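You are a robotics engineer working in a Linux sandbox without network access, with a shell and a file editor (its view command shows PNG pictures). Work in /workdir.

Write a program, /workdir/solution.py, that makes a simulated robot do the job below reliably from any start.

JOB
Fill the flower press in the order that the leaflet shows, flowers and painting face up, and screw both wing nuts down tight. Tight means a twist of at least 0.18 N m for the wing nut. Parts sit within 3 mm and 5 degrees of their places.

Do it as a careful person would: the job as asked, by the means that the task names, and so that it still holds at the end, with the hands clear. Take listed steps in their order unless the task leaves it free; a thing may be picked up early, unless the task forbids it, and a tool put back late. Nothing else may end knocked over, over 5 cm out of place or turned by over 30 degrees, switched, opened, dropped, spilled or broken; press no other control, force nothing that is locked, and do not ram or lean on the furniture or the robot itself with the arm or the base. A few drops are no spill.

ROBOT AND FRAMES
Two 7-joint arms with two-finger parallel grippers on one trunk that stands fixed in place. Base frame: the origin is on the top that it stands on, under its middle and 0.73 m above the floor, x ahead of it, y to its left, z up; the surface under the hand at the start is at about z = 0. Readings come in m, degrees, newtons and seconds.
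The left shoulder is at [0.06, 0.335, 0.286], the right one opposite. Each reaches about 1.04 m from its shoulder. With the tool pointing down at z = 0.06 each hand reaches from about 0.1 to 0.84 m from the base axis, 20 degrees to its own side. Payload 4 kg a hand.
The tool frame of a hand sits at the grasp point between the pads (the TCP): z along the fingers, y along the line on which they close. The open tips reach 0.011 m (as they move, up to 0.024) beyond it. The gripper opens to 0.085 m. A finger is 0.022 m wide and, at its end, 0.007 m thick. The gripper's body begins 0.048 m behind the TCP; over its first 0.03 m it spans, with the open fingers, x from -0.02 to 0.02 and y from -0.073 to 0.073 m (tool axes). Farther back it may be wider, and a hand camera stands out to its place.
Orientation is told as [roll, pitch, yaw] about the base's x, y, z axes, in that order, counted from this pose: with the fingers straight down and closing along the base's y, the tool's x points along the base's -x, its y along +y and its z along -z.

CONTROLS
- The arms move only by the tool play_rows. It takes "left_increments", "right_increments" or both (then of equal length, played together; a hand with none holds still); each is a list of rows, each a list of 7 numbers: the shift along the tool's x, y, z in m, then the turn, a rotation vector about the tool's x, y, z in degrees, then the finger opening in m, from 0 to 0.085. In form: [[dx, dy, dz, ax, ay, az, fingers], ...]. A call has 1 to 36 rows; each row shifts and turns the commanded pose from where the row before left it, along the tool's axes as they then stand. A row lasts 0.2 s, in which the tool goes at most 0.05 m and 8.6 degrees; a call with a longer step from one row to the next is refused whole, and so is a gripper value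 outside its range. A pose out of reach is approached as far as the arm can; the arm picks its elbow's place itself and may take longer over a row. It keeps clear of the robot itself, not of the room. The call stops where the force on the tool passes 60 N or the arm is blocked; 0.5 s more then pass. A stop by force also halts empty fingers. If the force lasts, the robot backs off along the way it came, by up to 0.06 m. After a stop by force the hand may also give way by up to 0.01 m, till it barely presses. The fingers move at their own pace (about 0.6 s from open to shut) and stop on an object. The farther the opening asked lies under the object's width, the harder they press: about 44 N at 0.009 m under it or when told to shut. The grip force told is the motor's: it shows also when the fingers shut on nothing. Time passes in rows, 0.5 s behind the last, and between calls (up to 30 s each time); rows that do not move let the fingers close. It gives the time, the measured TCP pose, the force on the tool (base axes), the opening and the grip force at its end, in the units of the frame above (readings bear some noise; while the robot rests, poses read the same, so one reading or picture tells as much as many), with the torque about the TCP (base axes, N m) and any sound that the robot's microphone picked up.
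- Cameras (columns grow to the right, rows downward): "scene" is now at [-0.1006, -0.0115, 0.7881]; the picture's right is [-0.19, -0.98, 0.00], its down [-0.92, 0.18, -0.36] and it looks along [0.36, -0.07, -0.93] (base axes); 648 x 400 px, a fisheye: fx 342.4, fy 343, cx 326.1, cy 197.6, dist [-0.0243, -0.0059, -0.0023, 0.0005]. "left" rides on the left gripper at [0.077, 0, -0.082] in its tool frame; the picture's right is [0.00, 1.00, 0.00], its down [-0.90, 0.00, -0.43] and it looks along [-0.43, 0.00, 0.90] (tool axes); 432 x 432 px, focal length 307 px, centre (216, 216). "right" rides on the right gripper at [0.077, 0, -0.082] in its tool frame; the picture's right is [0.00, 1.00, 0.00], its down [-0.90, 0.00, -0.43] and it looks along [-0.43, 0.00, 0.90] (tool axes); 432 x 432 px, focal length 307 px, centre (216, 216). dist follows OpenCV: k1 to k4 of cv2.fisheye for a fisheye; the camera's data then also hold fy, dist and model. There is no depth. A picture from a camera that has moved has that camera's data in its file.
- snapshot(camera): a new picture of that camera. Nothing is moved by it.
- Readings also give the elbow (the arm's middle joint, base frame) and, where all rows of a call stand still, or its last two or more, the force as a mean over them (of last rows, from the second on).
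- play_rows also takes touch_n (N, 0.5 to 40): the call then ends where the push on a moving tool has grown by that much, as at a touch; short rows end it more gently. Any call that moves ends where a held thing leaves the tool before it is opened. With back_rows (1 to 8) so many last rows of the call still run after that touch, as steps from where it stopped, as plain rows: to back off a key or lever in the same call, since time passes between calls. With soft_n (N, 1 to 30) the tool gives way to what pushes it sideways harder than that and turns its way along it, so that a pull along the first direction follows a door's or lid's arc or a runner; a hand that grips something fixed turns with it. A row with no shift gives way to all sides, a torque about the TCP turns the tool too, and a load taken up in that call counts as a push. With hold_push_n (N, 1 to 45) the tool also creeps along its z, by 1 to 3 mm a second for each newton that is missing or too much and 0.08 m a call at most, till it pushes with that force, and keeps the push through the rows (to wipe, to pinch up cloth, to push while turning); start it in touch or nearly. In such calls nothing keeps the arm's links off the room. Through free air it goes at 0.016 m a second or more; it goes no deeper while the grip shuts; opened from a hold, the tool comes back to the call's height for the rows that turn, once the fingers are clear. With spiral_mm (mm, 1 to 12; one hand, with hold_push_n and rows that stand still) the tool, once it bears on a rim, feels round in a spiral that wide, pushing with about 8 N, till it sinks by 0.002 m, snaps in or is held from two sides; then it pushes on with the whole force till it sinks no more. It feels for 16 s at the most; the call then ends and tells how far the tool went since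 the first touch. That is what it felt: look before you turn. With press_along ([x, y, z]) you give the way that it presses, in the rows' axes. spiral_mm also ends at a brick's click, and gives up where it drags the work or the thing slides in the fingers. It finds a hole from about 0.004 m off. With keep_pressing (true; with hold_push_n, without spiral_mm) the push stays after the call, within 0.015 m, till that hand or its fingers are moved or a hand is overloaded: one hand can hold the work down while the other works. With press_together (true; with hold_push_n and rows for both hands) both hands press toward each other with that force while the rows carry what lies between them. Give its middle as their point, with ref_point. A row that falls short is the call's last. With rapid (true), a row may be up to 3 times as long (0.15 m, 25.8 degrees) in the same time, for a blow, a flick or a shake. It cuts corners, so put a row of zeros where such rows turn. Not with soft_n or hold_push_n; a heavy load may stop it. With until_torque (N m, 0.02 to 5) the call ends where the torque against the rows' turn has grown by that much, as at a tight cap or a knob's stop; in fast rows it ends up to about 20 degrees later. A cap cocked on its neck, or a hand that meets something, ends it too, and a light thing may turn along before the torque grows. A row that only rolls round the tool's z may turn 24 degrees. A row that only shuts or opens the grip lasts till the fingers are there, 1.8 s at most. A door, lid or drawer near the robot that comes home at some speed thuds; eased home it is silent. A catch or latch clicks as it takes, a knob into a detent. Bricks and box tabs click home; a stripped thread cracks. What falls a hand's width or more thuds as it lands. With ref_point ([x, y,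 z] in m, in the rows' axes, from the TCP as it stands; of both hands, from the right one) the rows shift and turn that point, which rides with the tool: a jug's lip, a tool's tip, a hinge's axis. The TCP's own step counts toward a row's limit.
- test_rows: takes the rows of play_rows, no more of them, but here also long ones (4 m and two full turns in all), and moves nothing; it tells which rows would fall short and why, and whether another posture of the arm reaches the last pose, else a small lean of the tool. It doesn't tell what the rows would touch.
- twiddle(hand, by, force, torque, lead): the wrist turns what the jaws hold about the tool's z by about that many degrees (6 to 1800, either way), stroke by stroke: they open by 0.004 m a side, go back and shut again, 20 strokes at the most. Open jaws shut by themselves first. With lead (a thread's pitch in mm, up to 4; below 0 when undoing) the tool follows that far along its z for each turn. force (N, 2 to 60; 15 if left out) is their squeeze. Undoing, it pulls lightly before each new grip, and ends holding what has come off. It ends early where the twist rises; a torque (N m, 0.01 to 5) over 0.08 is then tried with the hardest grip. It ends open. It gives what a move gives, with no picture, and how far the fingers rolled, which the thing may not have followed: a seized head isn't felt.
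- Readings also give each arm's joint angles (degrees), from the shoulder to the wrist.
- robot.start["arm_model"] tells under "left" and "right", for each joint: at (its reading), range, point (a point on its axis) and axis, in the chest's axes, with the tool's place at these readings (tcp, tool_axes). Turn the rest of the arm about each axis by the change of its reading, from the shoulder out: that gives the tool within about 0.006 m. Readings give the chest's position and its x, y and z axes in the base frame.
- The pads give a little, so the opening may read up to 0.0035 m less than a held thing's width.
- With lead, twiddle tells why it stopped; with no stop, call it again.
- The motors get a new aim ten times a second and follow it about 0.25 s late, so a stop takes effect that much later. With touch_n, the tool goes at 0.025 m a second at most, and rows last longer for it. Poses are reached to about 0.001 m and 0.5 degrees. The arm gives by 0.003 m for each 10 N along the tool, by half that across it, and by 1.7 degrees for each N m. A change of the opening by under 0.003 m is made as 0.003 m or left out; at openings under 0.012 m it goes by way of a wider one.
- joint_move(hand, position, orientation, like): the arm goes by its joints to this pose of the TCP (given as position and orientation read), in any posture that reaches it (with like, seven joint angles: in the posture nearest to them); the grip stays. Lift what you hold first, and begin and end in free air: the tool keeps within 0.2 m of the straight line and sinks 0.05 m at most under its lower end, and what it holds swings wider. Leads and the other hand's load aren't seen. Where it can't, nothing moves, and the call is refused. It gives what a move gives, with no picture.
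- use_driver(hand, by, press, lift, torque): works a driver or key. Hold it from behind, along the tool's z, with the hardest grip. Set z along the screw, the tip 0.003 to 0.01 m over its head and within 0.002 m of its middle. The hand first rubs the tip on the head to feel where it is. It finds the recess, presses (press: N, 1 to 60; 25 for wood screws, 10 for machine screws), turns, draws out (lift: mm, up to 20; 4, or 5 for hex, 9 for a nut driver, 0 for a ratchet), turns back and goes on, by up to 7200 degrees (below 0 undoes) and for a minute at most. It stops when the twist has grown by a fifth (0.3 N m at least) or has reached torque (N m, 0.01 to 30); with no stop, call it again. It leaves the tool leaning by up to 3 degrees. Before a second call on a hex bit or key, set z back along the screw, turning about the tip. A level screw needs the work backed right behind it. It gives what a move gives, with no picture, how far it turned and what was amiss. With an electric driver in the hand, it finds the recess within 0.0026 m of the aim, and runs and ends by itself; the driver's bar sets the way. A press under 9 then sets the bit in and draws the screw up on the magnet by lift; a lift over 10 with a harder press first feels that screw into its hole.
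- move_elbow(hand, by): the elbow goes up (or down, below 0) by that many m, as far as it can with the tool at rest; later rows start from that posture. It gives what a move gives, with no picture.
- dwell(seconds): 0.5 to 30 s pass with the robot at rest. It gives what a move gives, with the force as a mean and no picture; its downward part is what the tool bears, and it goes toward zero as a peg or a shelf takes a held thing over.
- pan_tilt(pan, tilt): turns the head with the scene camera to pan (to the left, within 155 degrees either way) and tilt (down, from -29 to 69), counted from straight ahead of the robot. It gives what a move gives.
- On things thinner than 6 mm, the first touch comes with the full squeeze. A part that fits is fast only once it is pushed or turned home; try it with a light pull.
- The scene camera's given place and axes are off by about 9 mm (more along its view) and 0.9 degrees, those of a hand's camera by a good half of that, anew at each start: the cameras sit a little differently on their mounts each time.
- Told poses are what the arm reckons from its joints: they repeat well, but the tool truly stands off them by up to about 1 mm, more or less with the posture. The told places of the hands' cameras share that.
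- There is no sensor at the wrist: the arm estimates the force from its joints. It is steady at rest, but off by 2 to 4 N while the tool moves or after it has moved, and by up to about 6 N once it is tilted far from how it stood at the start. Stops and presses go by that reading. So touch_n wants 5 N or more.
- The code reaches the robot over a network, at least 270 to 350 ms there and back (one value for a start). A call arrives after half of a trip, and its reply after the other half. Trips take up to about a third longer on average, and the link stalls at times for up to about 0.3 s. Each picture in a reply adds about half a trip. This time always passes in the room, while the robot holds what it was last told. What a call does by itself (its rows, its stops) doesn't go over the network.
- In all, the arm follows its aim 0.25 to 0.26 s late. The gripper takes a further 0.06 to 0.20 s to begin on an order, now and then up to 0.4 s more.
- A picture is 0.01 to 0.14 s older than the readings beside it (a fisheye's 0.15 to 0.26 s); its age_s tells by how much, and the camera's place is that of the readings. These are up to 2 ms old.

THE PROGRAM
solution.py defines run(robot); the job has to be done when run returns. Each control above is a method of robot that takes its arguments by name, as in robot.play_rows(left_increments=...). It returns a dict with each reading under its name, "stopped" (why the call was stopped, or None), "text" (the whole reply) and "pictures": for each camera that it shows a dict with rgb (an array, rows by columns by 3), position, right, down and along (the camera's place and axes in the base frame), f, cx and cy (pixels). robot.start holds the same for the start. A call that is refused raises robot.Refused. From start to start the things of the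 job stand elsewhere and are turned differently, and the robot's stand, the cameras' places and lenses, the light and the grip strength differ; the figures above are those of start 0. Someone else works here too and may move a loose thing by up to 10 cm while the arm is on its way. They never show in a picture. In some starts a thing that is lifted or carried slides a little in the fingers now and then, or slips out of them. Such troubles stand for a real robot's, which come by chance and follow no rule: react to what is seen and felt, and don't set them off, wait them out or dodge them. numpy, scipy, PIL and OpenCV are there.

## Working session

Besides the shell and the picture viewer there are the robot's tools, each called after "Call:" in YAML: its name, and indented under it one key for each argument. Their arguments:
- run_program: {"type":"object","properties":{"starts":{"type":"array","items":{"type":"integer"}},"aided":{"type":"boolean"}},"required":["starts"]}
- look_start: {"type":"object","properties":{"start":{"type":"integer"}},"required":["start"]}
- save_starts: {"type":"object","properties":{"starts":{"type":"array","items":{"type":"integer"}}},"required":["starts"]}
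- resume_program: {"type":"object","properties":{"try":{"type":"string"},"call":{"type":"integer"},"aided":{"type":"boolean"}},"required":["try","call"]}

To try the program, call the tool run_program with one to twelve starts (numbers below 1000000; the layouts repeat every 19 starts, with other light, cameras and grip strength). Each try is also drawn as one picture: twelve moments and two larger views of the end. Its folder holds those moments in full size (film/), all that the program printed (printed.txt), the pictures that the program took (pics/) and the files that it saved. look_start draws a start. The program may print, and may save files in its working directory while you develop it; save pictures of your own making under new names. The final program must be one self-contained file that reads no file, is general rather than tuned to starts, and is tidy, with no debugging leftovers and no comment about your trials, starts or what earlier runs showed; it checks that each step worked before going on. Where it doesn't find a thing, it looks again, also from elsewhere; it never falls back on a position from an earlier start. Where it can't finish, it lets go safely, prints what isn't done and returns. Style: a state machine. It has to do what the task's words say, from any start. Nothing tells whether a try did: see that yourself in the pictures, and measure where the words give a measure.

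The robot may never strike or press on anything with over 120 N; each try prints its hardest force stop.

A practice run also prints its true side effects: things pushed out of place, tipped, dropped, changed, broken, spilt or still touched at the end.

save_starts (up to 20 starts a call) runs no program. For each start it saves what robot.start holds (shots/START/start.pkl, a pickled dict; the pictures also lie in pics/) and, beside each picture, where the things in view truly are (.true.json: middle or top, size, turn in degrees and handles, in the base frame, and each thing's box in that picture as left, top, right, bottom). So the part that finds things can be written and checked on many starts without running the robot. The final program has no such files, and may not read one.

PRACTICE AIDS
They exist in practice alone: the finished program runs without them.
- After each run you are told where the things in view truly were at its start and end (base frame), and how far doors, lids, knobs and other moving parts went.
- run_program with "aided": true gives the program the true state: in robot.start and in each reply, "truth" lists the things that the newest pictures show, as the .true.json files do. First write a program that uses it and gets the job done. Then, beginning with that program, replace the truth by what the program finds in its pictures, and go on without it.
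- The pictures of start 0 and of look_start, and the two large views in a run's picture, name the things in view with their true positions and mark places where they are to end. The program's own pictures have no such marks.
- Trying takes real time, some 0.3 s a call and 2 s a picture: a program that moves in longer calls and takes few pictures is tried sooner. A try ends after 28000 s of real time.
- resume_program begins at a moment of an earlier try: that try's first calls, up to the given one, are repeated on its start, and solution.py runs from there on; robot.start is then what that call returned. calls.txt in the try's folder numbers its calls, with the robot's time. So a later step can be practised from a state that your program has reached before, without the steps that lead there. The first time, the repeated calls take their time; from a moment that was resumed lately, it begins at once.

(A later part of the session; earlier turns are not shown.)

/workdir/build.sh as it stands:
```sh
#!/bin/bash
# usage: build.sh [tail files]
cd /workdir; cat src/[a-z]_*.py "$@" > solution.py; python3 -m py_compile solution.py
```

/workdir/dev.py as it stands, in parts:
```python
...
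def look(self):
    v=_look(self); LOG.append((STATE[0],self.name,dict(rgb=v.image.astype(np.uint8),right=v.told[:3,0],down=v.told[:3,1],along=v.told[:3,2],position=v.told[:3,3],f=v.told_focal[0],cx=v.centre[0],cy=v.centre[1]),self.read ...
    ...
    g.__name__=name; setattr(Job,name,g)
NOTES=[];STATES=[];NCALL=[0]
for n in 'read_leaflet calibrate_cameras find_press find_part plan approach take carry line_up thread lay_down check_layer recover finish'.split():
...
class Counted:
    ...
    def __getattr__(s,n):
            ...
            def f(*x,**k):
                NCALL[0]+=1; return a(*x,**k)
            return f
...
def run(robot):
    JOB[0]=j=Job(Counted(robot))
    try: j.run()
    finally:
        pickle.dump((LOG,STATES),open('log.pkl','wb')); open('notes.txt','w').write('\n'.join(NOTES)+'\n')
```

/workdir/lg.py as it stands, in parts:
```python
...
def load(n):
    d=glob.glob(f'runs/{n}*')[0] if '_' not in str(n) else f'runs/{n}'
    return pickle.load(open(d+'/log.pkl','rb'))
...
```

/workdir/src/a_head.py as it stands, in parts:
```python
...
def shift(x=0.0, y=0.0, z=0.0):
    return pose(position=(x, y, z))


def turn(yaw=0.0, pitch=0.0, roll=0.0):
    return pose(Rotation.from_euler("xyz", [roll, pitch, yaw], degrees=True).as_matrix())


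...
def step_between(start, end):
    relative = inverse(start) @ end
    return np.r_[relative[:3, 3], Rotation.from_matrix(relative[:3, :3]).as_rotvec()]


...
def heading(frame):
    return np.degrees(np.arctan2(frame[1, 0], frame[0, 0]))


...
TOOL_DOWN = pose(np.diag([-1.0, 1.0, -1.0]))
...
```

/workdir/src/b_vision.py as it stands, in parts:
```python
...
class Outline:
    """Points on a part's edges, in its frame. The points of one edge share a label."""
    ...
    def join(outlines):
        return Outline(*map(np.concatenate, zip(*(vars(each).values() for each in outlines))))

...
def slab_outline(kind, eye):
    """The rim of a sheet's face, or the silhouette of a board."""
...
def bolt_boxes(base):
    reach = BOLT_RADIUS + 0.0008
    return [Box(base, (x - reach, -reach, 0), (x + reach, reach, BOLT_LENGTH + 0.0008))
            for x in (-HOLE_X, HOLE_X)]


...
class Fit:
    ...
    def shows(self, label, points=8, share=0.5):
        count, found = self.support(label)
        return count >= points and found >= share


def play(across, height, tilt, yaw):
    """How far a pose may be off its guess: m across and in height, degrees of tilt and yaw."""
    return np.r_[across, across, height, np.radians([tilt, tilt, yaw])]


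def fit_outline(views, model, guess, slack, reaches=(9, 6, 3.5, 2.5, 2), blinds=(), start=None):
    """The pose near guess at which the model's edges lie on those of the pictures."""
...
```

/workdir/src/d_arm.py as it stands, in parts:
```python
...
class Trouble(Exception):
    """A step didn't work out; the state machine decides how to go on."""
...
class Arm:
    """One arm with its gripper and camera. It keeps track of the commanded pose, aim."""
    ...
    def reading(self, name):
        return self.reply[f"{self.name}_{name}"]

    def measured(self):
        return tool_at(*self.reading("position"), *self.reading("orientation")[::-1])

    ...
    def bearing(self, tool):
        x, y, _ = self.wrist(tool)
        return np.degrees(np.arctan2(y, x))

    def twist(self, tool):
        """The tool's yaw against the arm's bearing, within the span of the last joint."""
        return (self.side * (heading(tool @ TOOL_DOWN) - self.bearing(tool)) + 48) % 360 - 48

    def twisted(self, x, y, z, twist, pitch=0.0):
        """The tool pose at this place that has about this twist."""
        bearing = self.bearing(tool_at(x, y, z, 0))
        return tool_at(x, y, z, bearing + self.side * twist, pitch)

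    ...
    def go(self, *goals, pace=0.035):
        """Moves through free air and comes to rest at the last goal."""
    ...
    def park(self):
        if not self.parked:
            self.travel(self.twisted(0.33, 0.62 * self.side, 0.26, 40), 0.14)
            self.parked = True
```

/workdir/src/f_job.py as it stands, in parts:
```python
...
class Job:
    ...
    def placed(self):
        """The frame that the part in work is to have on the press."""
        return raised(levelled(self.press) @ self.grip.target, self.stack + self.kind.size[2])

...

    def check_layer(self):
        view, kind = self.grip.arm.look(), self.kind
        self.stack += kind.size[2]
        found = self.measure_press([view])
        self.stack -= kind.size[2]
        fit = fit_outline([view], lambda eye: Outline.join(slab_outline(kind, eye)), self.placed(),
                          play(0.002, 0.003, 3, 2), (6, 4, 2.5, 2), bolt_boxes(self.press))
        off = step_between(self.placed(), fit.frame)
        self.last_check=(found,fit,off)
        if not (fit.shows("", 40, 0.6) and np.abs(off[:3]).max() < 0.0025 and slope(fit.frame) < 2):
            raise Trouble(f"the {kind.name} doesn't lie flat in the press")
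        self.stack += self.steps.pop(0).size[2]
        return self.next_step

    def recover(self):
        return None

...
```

View /workdir/v/m.png

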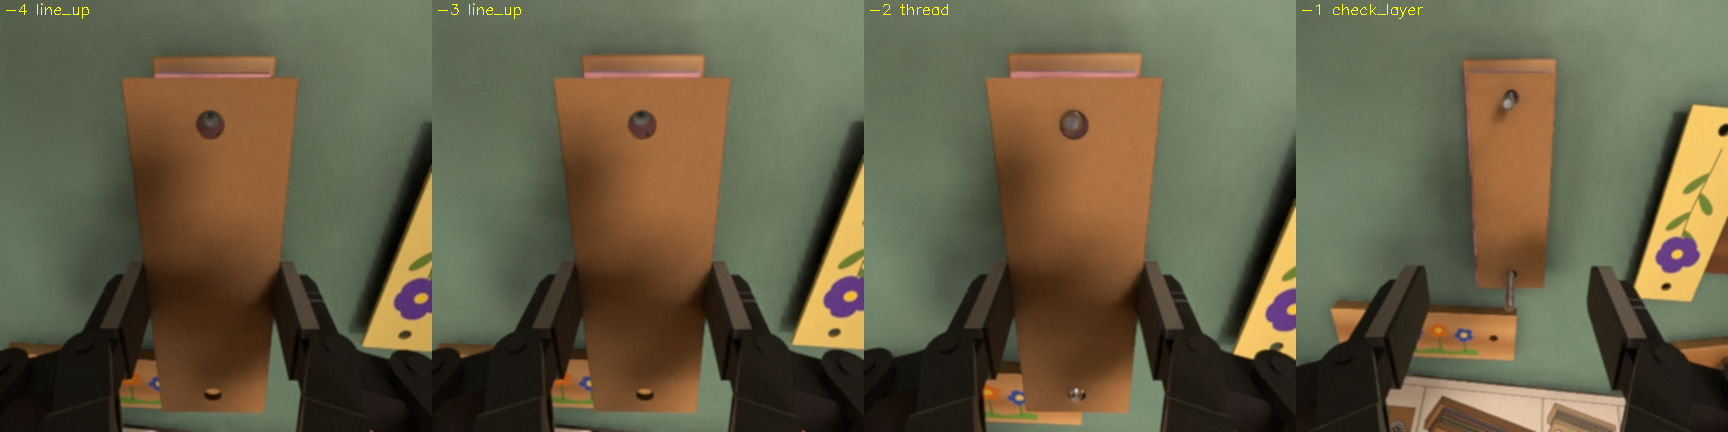

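```bash
cd /workdir && python3 - <<'E'
p='dev.py'; s=open(p).read()
s=s.replace("NCALL[0]+=1; return a(*x,**k)","""NCALL[0]+=1; r=a(*x,**k)
                if n!='snapshot': CALLS.append('#%d %s %s %s\\n%s'%(NCALL[0],STATE[0],n,{q:(len(v) if 'increments' in q else v) for q,v in k.items()},r['text']))
                return r""").replace("NOTES=[];","CALLS=[];NOTES=[];").replace("open('notes.txt','w')","open('replies.txt','w').write('\\n'.join(CALLS)); open('notes.txt','w')")
open(p,'w').write(s)
p='src/f_job.py'; s=open(p).read()
i=s.index('    def check_layer'); j=s.index('    def recover')
s=s[:i]+'''    def check_layer(self):
        view, kind = self.grip.arm.look(), self.kind
        fit = fit_outline([view], lambda eye: Outline.join(slab_outline(kind, eye)), self.placed(),
                          play(0.001, 0.0004, 0.15, 0.7), (4, 2.5, 2), bolt_boxes(self.press))
        off = step_between(self.placed(), fit.frame)
        self.last_check=(0,fit,off)
        if not (fit.shows("", 40, 0.55) and fit.shows("end", 6) and np.abs(off[:3]).max() < 0.003):
            raise Trouble(f"the {kind.name} doesn't lie flat in the press")
        self.stack += self.steps.pop(0).size[2]
        return self.next_step

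'''+s[j:]
open(p,'w').write(s)
E
./build.sh dev.py; python3 - <<'E'
import pickle
d=pickle.load(open('/workdir/shots/1/start.pkl','rb'))
print(d['left_joint angles'],d['left_elbow'],d['right_joint angles'],d['right_elbow'])
for h in ('left','right'):
    m=d['arm_model'][h]
    print(m if h=='left' else '')
for s in range(19):
    d=pickle.load(open(f'/workdir/shots/{s}/start.pkl','rb')); print(s,d['left_joint angles'],d['right_joint angles'])
E
```

```text
[25.3, 17.0, 63.1, 87.6, -15.2, 84.8, -141.9] [0.1801, 0.2829, 0.6861] [46.8, 24.4, -1.7, 84.0, 0.8, 71.4, 131.6] [0.183, -0.2071, 0.6691]
{'at': [25.35, 17.02, 63.07, 87.57, -15.21, 84.77, -141.88], 'range': [[-175.0, 175.0], [-126.0, 126.0], [-175.0, 175.0], [2.0, 145.0], [-175.0, 175.0], [-117.0, 117.0], [-175.0, 175.0]], 'point': [[0.06, 0.33, -0.1283], [0.0623, 0.3349, 0.0], [0.1207, 0.3143, 0.2012], [0.18, 0.2829, 0.4007], [0.347, 0.4061, 0.3799], [0.4301, 0.4711, 0.3701], [0.4301, 0.4708, 0.2027]], 'axis': [[0.0, 0.0, -1.0], [0.4281, 0.9037, 0.0], [0.2646, -0.1253, 0.9562], [-0.5766, 0.7742, 0.261], [0.7835, 0.6145, -0.092], [-0.6172, 0.7868, -0.0001], [-0.0005, -0.0006, -1.0]], 'slides': [False, False, False, False, False, False, False], 'tcp': [0.4301, 0.4707, 0.0606], 'tool_axes': [[-1.0, 0.0001, 0.0005], [0.0001, 1.0, -0.0006], [-0.0005, -0.0006, -1.0]]}

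0 [-3.9, 23.2, -44.9, 88.5, 16.7, 75.3, 137.0] [-15.7, 15.1, -47.9, 87.0, 11.2, 82.9, 147.4]
1 [25.3, 17.0, 63.1, 87.6, -15.2, 84.8, -141.9] [46.8, 24.4, -1.7, 84.0, 0.8, 71.4, 131.6]
2 [-3.2, 12.8, 32.1, 96.1, -7.1, 73.0, -143.3] [52.4, 23.3, 5.6, 72.7, -2.3, 84.1, 133.1]
3 [4.5, 25.3, 45.5, 76.8, -17.9, 85.3, -140.4] [52.3, 25.9, 2.3, 71.3, -1.1, 82.7, 130.0]
4 [-20.2, 25.5, 23.5, 84.1, -10.3, 72.6, -135.3] [46.7, 24.1, -1.2, 84.7, 0.5, 71.2, 132.0]
5 [-49.4, 28.7, -75.7, 97.2, 28.6, 76.7, 148.5] [34.6, 16.3, -10.8, 80.6, 3.0, 83.4, 134.6]
6 [42.6, 21.7, -4.3, 86.9, 1.7, 71.5, 133.0] [22.5, 25.8, 56.8, 87.9, -22.0, 78.1, -143.8]
7 [26.4, 31.2, 62.3, 83.7, -27.5, 81.6, -143.6] [9.1, 36.6, -32.6, 71.5, 19.4, 77.2, 139.2]
8 [-27.4, 24.1, -57.4, 79.4, 20.2, 87.2, 151.5] [-14.4, 16.9, -49.2, 86.5, 12.7, 82.3, 144.7]
9 [29.0, 42.0, -15.1, 48.7, 10.0, 90.3, 139.6] [21.1, 29.0, 54.7, 86.2, -23.9, 77.1, -144.4]
10 [2.6, 22.2, 43.9, 77.4, -15.3, 86.4, -139.9] [50.6, 26.4, 0.3, 77.5, -0.1, 76.0, 129.7]
11 [-40.5, 33.5, -77.5, 90.5, 32.9, 82.7, 140.7] [31.8, 15.5, -12.2, 89.3, 3.5, 75.5, 135.6]
12 [-34.6, 26.8, -63.5, 90.0, 24.4, 78.2, 148.6] [-8.9, 18.8, -44.5, 90.1, 13.4, 76.6, 142.7]
13 [-6.0, 12.6, -33.3, 90.1, 6.9, 79.5, 151.8] [-28.2, 28.8, -62.8, 83.7, 25.7, 82.8, 145.1]
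14 [43.8, 23.0, -3.9, 86.2, 1.6, 70.9, 132.0] [110.0, -37.1, 75.4, 99.3, 35.8, 91.1, 142.8]
15 [-38.2, 37.4, -72.7, 81.8, 35.5, 86.3, 147.1] [19.3, 27.1, -21.8, 85.0, 10.5, 69.8, 137.4]
16 [-17.4, 18.8, 28.4, 77.2, -8.9, 86.2, -134.9] [46.7, 20.0, 0.9, 73.8, -0.3, 86.1, 134.1]
17 [40.3, 24.6, 68.7, 93.1, -23.4, 78.4, -148.7] [9.1, 23.7, -30.7, 86.5, 12.4, 73.2, 138.7]
18 [17.3, 11.7, 51.6, 97.6, -9.4, 75.2, -143.7] [50.8, 26.4, 0.1, 75.0, 0.0, 78.7, 129.3]
```

Call:
run_program:
  starts: [1]

```text
start 1: the program ran to its end; ended at 31 s after 12 calls; force stops 0; side effects: none; picture: runs/009_start1/film.png
truly, at the start (base frame, m): flower press base middle [0.209, 0.277, 0.034], turned -157.0 degrees; daisy blotter middle [0.259, 0.472, 0.018], turned 15.0 degrees; corrugated pad middle [0.241, 0.071, 0.018], turned -18.0 degrees; fern blotter middle [0.219, 0.627, 0.018], turned 15.0 degrees; corrugated pad middle [0.216, -0.005, 0.018], turned -18.0 degrees; pansy blotter middle [0.279, 0.395, 0.018], turned 15.0 degrees; corrugated pad middle [0.192, -0.081, 0.018], turned -18.0 degrees; poppy blotter middle [0.239, 0.55, 0.018], turned 15.0 degrees; corrugated pad middle [0.168, -0.157, 0.018], turned -18.0 degrees; painted top board middle [0.425, 0.205, 0.006], turned 98.0 degrees; steel washer middle [0.451, 0.398, 0.022], turned 88.0 degrees; steel washer middle [0.44, -0.032, 0.022], turned 67.0 degrees; wing nut middle [0.454, 0.458, 0.03], turned 88.0 degrees; wing nut middle [0.417, -0.088, 0.03], turned 67.0 degrees; peg block middle [0.428, -0.06, 0.013], turned -113.0 degrees; drying rest middle [0.204, -0.043, 0.008], turned -108.0 degrees
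truly, at the end (base frame, m): flower press base middle [0.209, 0.277, 0.034], turned -157.0 degrees; daisy blotter middle [0.259, 0.472, 0.018], turned 15.0 degrees; corrugated pad middle [0.241, 0.071, 0.018], turned -18.0 degrees; fern blotter middle [0.219, 0.627, 0.018], turned 15.0 degrees; corrugated pad middle [0.216, -0.005, 0.018], turned -18.0 degrees; pansy blotter middle [0.279, 0.395, 0.018], turned 15.0 degrees; corrugated pad middle [0.192, -0.081, 0.018], turned -18.0 degrees; poppy blotter middle [0.239, 0.55, 0.018], turned 15.0 degrees; corrugated pad middle [0.168, -0.157, 0.018], turned -18.0 degrees; painted top board middle [0.425, 0.205, 0.006], turned 98.0 degrees; drying rest middle [0.249, 0.511, 0.008], turned -75.0 degrees; picture card middle [0.348, -0.6, 0.055], turned -90.0 degrees; picture card middle [0.398, -0.6, 0.055], turned -90.0 degrees; picture card middle [0.348, -0.52, 0.055], turned -90.0 degrees; picture card middle [0.398, -0.52, 0.055], turned -90.0 degrees; card rack middle [0.373, -0.56, 0.015], turned -90.0 degrees
calibrate_cameras: the left arm doesn't reach its goal
```

```bash
cd /workdir && cut -c1-900 runs/009_start1/replies.txt | grep -v "^right\|^chest" | tail -60
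```

```text
left_orientation: [0.2, 0.1, 86.5]
left_force: [-0.9, -0.3, -0.4]
left_moment: [0.19, -0.11, -0.03]
left_grip_width: 0.0853
left_finger_force: 0.0
left_joint angles: [6.9, 43.7, 97.2, 100.0, -43.1, 87.7, -171.3]
left_elbow: [0.3539, 0.307, 0.5861]
head pan, tilt: [-0.1, 44.1]
#7 calibrate_cameras play_rows {'left_increments': 8}
time: 24.1
left_position: [0.2499, 0.4679, 0.1897]
left_orientation: [0.1, 0.1, 49.9]
left_force: [-0.8, 0.7, 0.2]
left_mean force: [-1.23, 0.41, -0.07]
left_moment: [-0.11, -0.15, -0.07]
left_grip_width: 0.0853
left_finger_force: 0.1
left_joint angles: [38.5, 38.4, 114.3, 133.0, -37.0, 69.7, -133.8]
left_elbow: [0.277, 0.176, 0.6121]
left joints allow a turn about the tool's z of: [360.0, -80.0]
head pan, tilt: [-0.1, 44.1]
#9 calibrate_cameras play_rows {'left_increments': 11}
time: 27.8
left_position: [0.2507, 0.4685, 0.1894]
left_orientation: [0.1, 0.2, 120.2]
left_force: [-0.6, -0.7, -0.6]
left_mean force: [-0.53, -0.67, -0.59]
left_moment: [0.1, 0.04, 0.03]
left_grip_width: 0.0853
left_finger_force: 0.1
left_joint angles: [20.6, 64.7, 129.6, 132.7, -44.5, 97.9, -175.7]
left_elbow: [0.4232, 0.2099, 0.461]
left joints allow a turn about the tool's z of: [360.0, -10.0]
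head pan, tilt: [-0.1, 44.1]
#11 calibrate_cameras play_rows {'left_increments': 11}
time: 29.7
left_position: [0.2486, 0.4681, 0.1893]
left_orientation: [-0.1, 0.1, 139.8]
left_force: [-0.4, 0.1, -1.2]
left_moment: [0.08, -0.03, 0.07]
left_grip_width: 0.0853
left_finger_force: 0.0
left_joint angles: [6.4, 79.6, 143.9, 132.9, -40.8, 117.4, -175.4]
left_elbow: [0.474, 0.3, 0.3579]
left hand out of reach, approached as far as the arm can: row 3 (row 3: joint 6, 7 at its end (1 is at the shoulder); short by 0.001 m and 4.0 degrees)
left joints allow a turn about the tool's z of: [360.0, 0.0]
head pan, tilt: [-0.1, 44.1]
#12 calibrate_cameras play_rows {'left_increments': 9}
time: 30.7
left_position: [0.2478, 0.468, 0.1897]
left_orientation: [-0.1, 0.2, 140.3]
left_force: [-0.1, 0.0, -1.1]
left_moment: [0.18, -0.05, 0.02]
left_grip_width: 0.0853
left_finger_force: 0.0
left_joint angles: [6.2, 79.4, 143.9, 132.9, -40.7, 117.4, -175.5]
left_elbow: [0.4739, 0.302, 0.3591]
left hand out of reach, approached as far as the arm can: row 1 (row 1: joint 6, 7 at its end (1 is at the shoulder); short by 0.001 m and 7.0 degrees)
left joints allow a turn about the tool's z of: [360.0, 0.0]
head pan, tilt: [-0.1, 44.1]
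```

```bash
cd /workdir && grep "^right_joint\|^right_elbow" runs/009_start1/replies.txt | head -4; cat > x3.py <<'E'

def run(robot):
    L,R=Arm(robot,'left'),Arm(robot,'right')
    out=[]
    def show(a,tag):
        m=a.measured(); out.append('%s tw %.0f j %s elbow %s'%(tag,a.twist(m),np.round(a.reading('joint angles')).astype(int).tolist(),np.round(a.reading('elbow'),2).tolist()))
    try:
      R.park(); show(R,'Rpark')
      g=L.twisted(.33,.62,.26,40)
      t0=R.reply['time']
      L.reply=robot.joint_move(hand='left',position=g[:3,3].tolist(),orientation=[0,0,heading(g@TOOL_DOWN)],like=[-45,25,0,95,0,60,140]); L.aim=L.measured(); show(L,'jm'); out.append(str(L.reply['time']-t0)+str(step_between(g,L.aim)))
      for x,y,p in ((.3,.45,0),(.22,.5,20),(.35,0,0)):
        L.go(L.twisted(x,y,.12,40,p)); show(L,'at %s %s %s'%(x,y,p))
        def spin(by):
            for i in range(abs(by)//20):
                poses=[L.aim]+[L.aim@turn(-np.sign(by)*20*k/3) for k in (1,2,3)] if p==0 else None
                L.play(poses+[poses[-1]])
                if 'out of reach' in L.reply['text']: show(L,'  LIMIT'); return
                if i%2: show(L,'  spin')
        if p==0:
            spin(-120); L.go(L.twisted(x,y,.12,0,p)) if L.twist(L.aim)<200 else spin(80); show(L,' back'); spin(400); spin(-200)
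            L.reply=robot.move_elbow(hand='left',by=.3); show(L,' elbow up')
        else:
            for tw in (0,-20,-40,-60):
                b=L.bearing(L.aim); g=L.aim
                poses=[L.aim]+[shift(*g[:3,3])@turn(-20*k/3)@shift(*-g[:3,3])@g for k in (1,2,3)]; L.play(poses+[poses[-1]]); show(L,'  spin'+('LIMIT' if 'out of reach' in L.reply['text'] else ''))
            L.go(L.twisted(x,y,.12,40,p))
    finally: open('o.txt','w').write('\n'.join(out))
E
./build.sh x3.py
```

```text
right_joint angles: [46.8, 24.5, -1.7, 84.0, 0.8, 71.4, 131.6]
right_elbow: [0.183, -0.2071, 0.6691]
right_joint angles: [-14.9, 17.2, 42.7, 99.3, -12.5, 68.6, 154.2]
right_elbow: [0.1821, -0.3698, 0.6869]
```

Call:
run_program:
  starts: [1]
  aided: true

```text
start 1: the program ran to its end; ended at 180 s after 93 calls; force stops 0; side effects: none; picture: runs/010_start1/film.png
truly, at the start (base frame, m): flower press base middle [0.209, 0.277, 0.034], turned -157.0 degrees; daisy blotter middle [0.259, 0.472, 0.018], turned 15.0 degrees; corrugated pad middle [0.241, 0.071, 0.018], turned -18.0 degrees; fern blotter middle [0.219, 0.627, 0.018], turned 15.0 degrees; corrugated pad middle [0.216, -0.005, 0.018], turned -18.0 degrees; pansy blotter middle [0.279, 0.395, 0.018], turned 15.0 degrees; corrugated pad middle [0.192, -0.081, 0.018], turned -18.0 degrees; poppy blotter middle [0.239, 0.55, 0.018], turned 15.0 degrees; corrugated pad middle [0.168, -0.157, 0.018], turned -18.0 degrees; painted top board middle [0.425, 0.205, 0.006], turned 98.0 degrees; steel washer middle [0.451, 0.398, 0.022], turned 88.0 degrees; steel washer middle [0.44, -0.032, 0.022], turned 67.0 degrees; wing nut middle [0.454, 0.458, 0.03], turned 88.0 degrees; wing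 nut middle [0.417, -0.088, 0.03], turned 67.0 degrees; peg block middle [0.428, -0.06, 0.013], turned -113.0 degrees; drying rest middle [0.204, -0.043, 0.008], turned -108.0 degrees
truly, at the end (base frame, m): flower press base middle [0.209, 0.277, 0.034], turned -157.0 degrees; daisy blotter middle [0.259, 0.472, 0.018], turned 15.0 degrees; corrugated pad middle [0.241, 0.071, 0.018], turned -18.0 degrees; fern blotter middle [0.219, 0.627, 0.018], turned 15.0 degrees; corrugated pad middle [0.216, -0.005, 0.018], turned -18.0 degrees; pansy blotter middle [0.279, 0.395, 0.018], turned 15.0 degrees; corrugated pad middle [0.192, -0.081, 0.018], turned -18.0 degrees; poppy blotter middle [0.239, 0.55, 0.018], turned 15.0 degrees; corrugated pad middle [0.168, -0.157, 0.018], turned -18.0 degrees; painted top board middle [0.425, 0.205, 0.006], turned 98.0 degrees; steel washer middle [0.451, 0.398, 0.022], turned 88.0 degrees; wing nut middle [0.454, 0.458, 0.03], turned 88.0 degrees; peg block middle [0.428, -0.06, 0.013], turned -113.0 degrees; drying rest middle [0.204, -0.043, 0.008], turned -108.0 degrees; picture card middle [0.348, -0.6, 0.055], turned -90.0 degrees; picture card middle [0.398, -0.6, 0.055], turned -90.0 degrees
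```

```bash
cd /workdir && cat runs/010_start1/o.txt
```

```text
Rpark tw 40 j [-15, 17, 43, 100, -12, 68, 154] elbow [0.18, -0.37, 0.69]
jm tw 40 j [-53, 15, -7, 98, 2, 67, 139] elbow [0.12, 0.42, 0.69]
15.1[-1.11860491e-04 -1.93616194e-04 -1.00000000e-04  7.67155519e-06
  3.49065288e-03 -4.39547289e-03]
at 0.3 0.45 0 tw 40 j [-39, 14, -15, 134, 7, 32, 133] elbow [0.14, 0.4, 0.69]
  spin tw -0 j [-50, 16, -28, 133, 14, 34, 166] elbow [0.13, 0.42, 0.69]
  spin tw -40 j [-77, 29, -66, 132, 41, 43, 175] elbow [0.1, 0.52, 0.66]
  spin tw 280 j [-76, 72, -108, 132, 65, 91, 175] elbow [0.14, 0.72, 0.42]
  spin tw -40 j [-79, 65, -102, 132, 64, 82, 140] elbow [0.12, 0.7, 0.47]
  spin tw -0 j [-80, 58, -96, 132, 62, 73, 106] elbow [0.11, 0.68, 0.52]
 back tw -0 j [-80, 58, -96, 132, 62, 73, 106] elbow [0.11, 0.68, 0.52]
  spin tw 40 j [-82, 50, -89, 132, 58, 64, 72] elbow [0.09, 0.64, 0.56]
  spin tw 80 j [-81, 41, -81, 132, 53, 55, 40] elbow [0.09, 0.6, 0.61]
  spin tw 120 j [-79, 32, -71, 132, 45, 46, 10] elbow [0.09, 0.55, 0.64]
  spin tw 160 j [-74, 26, -60, 132, 36, 40, -19] elbow [0.1, 0.5, 0.67]
  spin tw 200 j [-66, 21, -49, 133, 27, 36, -48] elbow [0.11, 0.47, 0.68]
  spin tw 240 j [-57, 18, -37, 133, 19, 34, -80] elbow [0.12, 0.44, 0.69]
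  spin tw 280 j [-49, 16, -26, 133, 13, 33, -113] elbow [0.13, 0.42, 0.69]
  spin tw -40 j [-41, 15, -17, 134, 8, 32, -148] elbow [0.14, 0.4, 0.69]
  spin tw 0 j [-21, 14, 7, 134, -3, 32, -176] elbow [0.15, 0.37, 0.69]
  spin tw 40 j [26, 24, 70, 136, -36, 41, -175] elbow [0.22, 0.26, 0.67]
  spin tw -0 j [24, 22, 65, 136, -32, 39, -140] elbow [0.21, 0.27, 0.68]
  spin tw -40 j [16, 18, 53, 135, -25, 36, -109] elbow [0.19, 0.3, 0.68]
  spin tw 280 j [7, 16, 42, 135, -19, 34, -77] elbow [0.18, 0.32, 0.69]
  spin tw 240 j [-1, 15, 31, 135, -14, 33, -43] elbow [0.17, 0.34, 0.69]
  spin tw 200 j [-9, 14, 21, 135, -9, 33, -8] elbow [0.16, 0.35, 0.69]
 elbow up tw 200 j [-9, 14, 21, 135, -9, 33, -8] elbow [0.16, 0.35, 0.69]
at 0.22 0.5 20 tw 27 j [-79, 24, -26, 126, 0, 49, 148] elbow [0.09, 0.5, 0.67]
  spin tw 13 j [-75, 26, -29, 123, 7, 53, 156] elbow [0.1, 0.51, 0.66]
  spin tw -0 j [-71, 27, -32, 122, 15, 56, 163] elbow [0.12, 0.51, 0.66]
  spin tw -14 j [-72, 30, -43, 123, 26, 58, 166] elbow [0.11, 0.53, 0.65]
  spin tw -28 j [-76, 35, -58, 125, 38, 63, 166] elbow [0.11, 0.56, 0.63]
at 0.35 0 0 tw 40 j [15, 42, -53, 102, 40, 56, 104] elbow [0.33, 0.26, 0.6]
  spin tw -0 j [11, 48, -62, 102, 48, 62, 138] elbow [0.36, 0.28, 0.57]
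  spin tw -40 j [9, 53, -71, 102, 54, 68, 172] elbow [0.39, 0.29, 0.54]
  LIMIT tw 297 j [13, 92, -118, 102, 85, 117, 175] elbow [0.47, 0.25, 0.28]
  spin tw -23 j [8, 79, -102, 102, 76, 100, 139] elbow [0.47, 0.28, 0.37]
  spin tw 17 j [8, 76, -98, 102, 74, 95, 100] elbow [0.46, 0.29, 0.4]
 back tw 17 j [8, 76, -98, 102, 74, 95, 100] elbow [0.46, 0.29, 0.4]
  spin tw 57 j [7, 72, -94, 102, 71, 90, 62] elbow [0.46, 0.29, 0.42]
  spin tw 98 j [7, 67, -89, 102, 68, 85, 24] elbow [0.44, 0.3, 0.45]
  spin tw 138 j [6, 63, -84, 102, 64, 79, -13] elbow [0.43, 0.3, 0.48]
  spin tw 177 j [8, 58, -77, 102, 60, 73, -49] elbow [0.41, 0.29, 0.52]
  spin tw 217 j [9, 52, -70, 102, 54, 67, -85] elbow [0.38, 0.29, 0.55]
  spin tw 257 j [12, 46, -61, 102, 47, 61, -119] elbow [0.36, 0.28, 0.58]
  spin tw 298 j [16, 42, -52, 102, 39, 56, -152] elbow [0.33, 0.26, 0.6]
  spin tw -22 j [32, 33, -25, 103, 19, 48, -174] elbow [0.26, 0.22, 0.64]
  spin tw 18 j [71, 33, 33, 105, -22, 49, -176] elbow [0.14, 0.11, 0.64]
  spin tw 57 j [95, 70, 98, 105, -68, 92, -175] elbow [0.04, -0.07, 0.42]
  spin tw 17 j [95, 66, 94, 106, -66, 87, -137] elbow [0.04, -0.06, 0.45]
  spin tw -22 j [95, 61, 88, 106, -62, 81, -100] elbow [0.04, -0.04, 0.49]
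  spin tw 297 j [94, 56, 82, 106, -58, 75, -64] elbow [0.05, -0.02, 0.52]
  spin tw 257 j [92, 50, 75, 105, -53, 68, -28] elbow [0.06, 0.0, 0.55]
  spin tw 217 j [89, 44, 65, 105, -46, 62, 6] elbow [0.08, 0.03, 0.58]
 elbow up tw 217 j [61, 31, 18, 104, -12, 47, -26] elbow [0.17, 0.14, 0.65]
```

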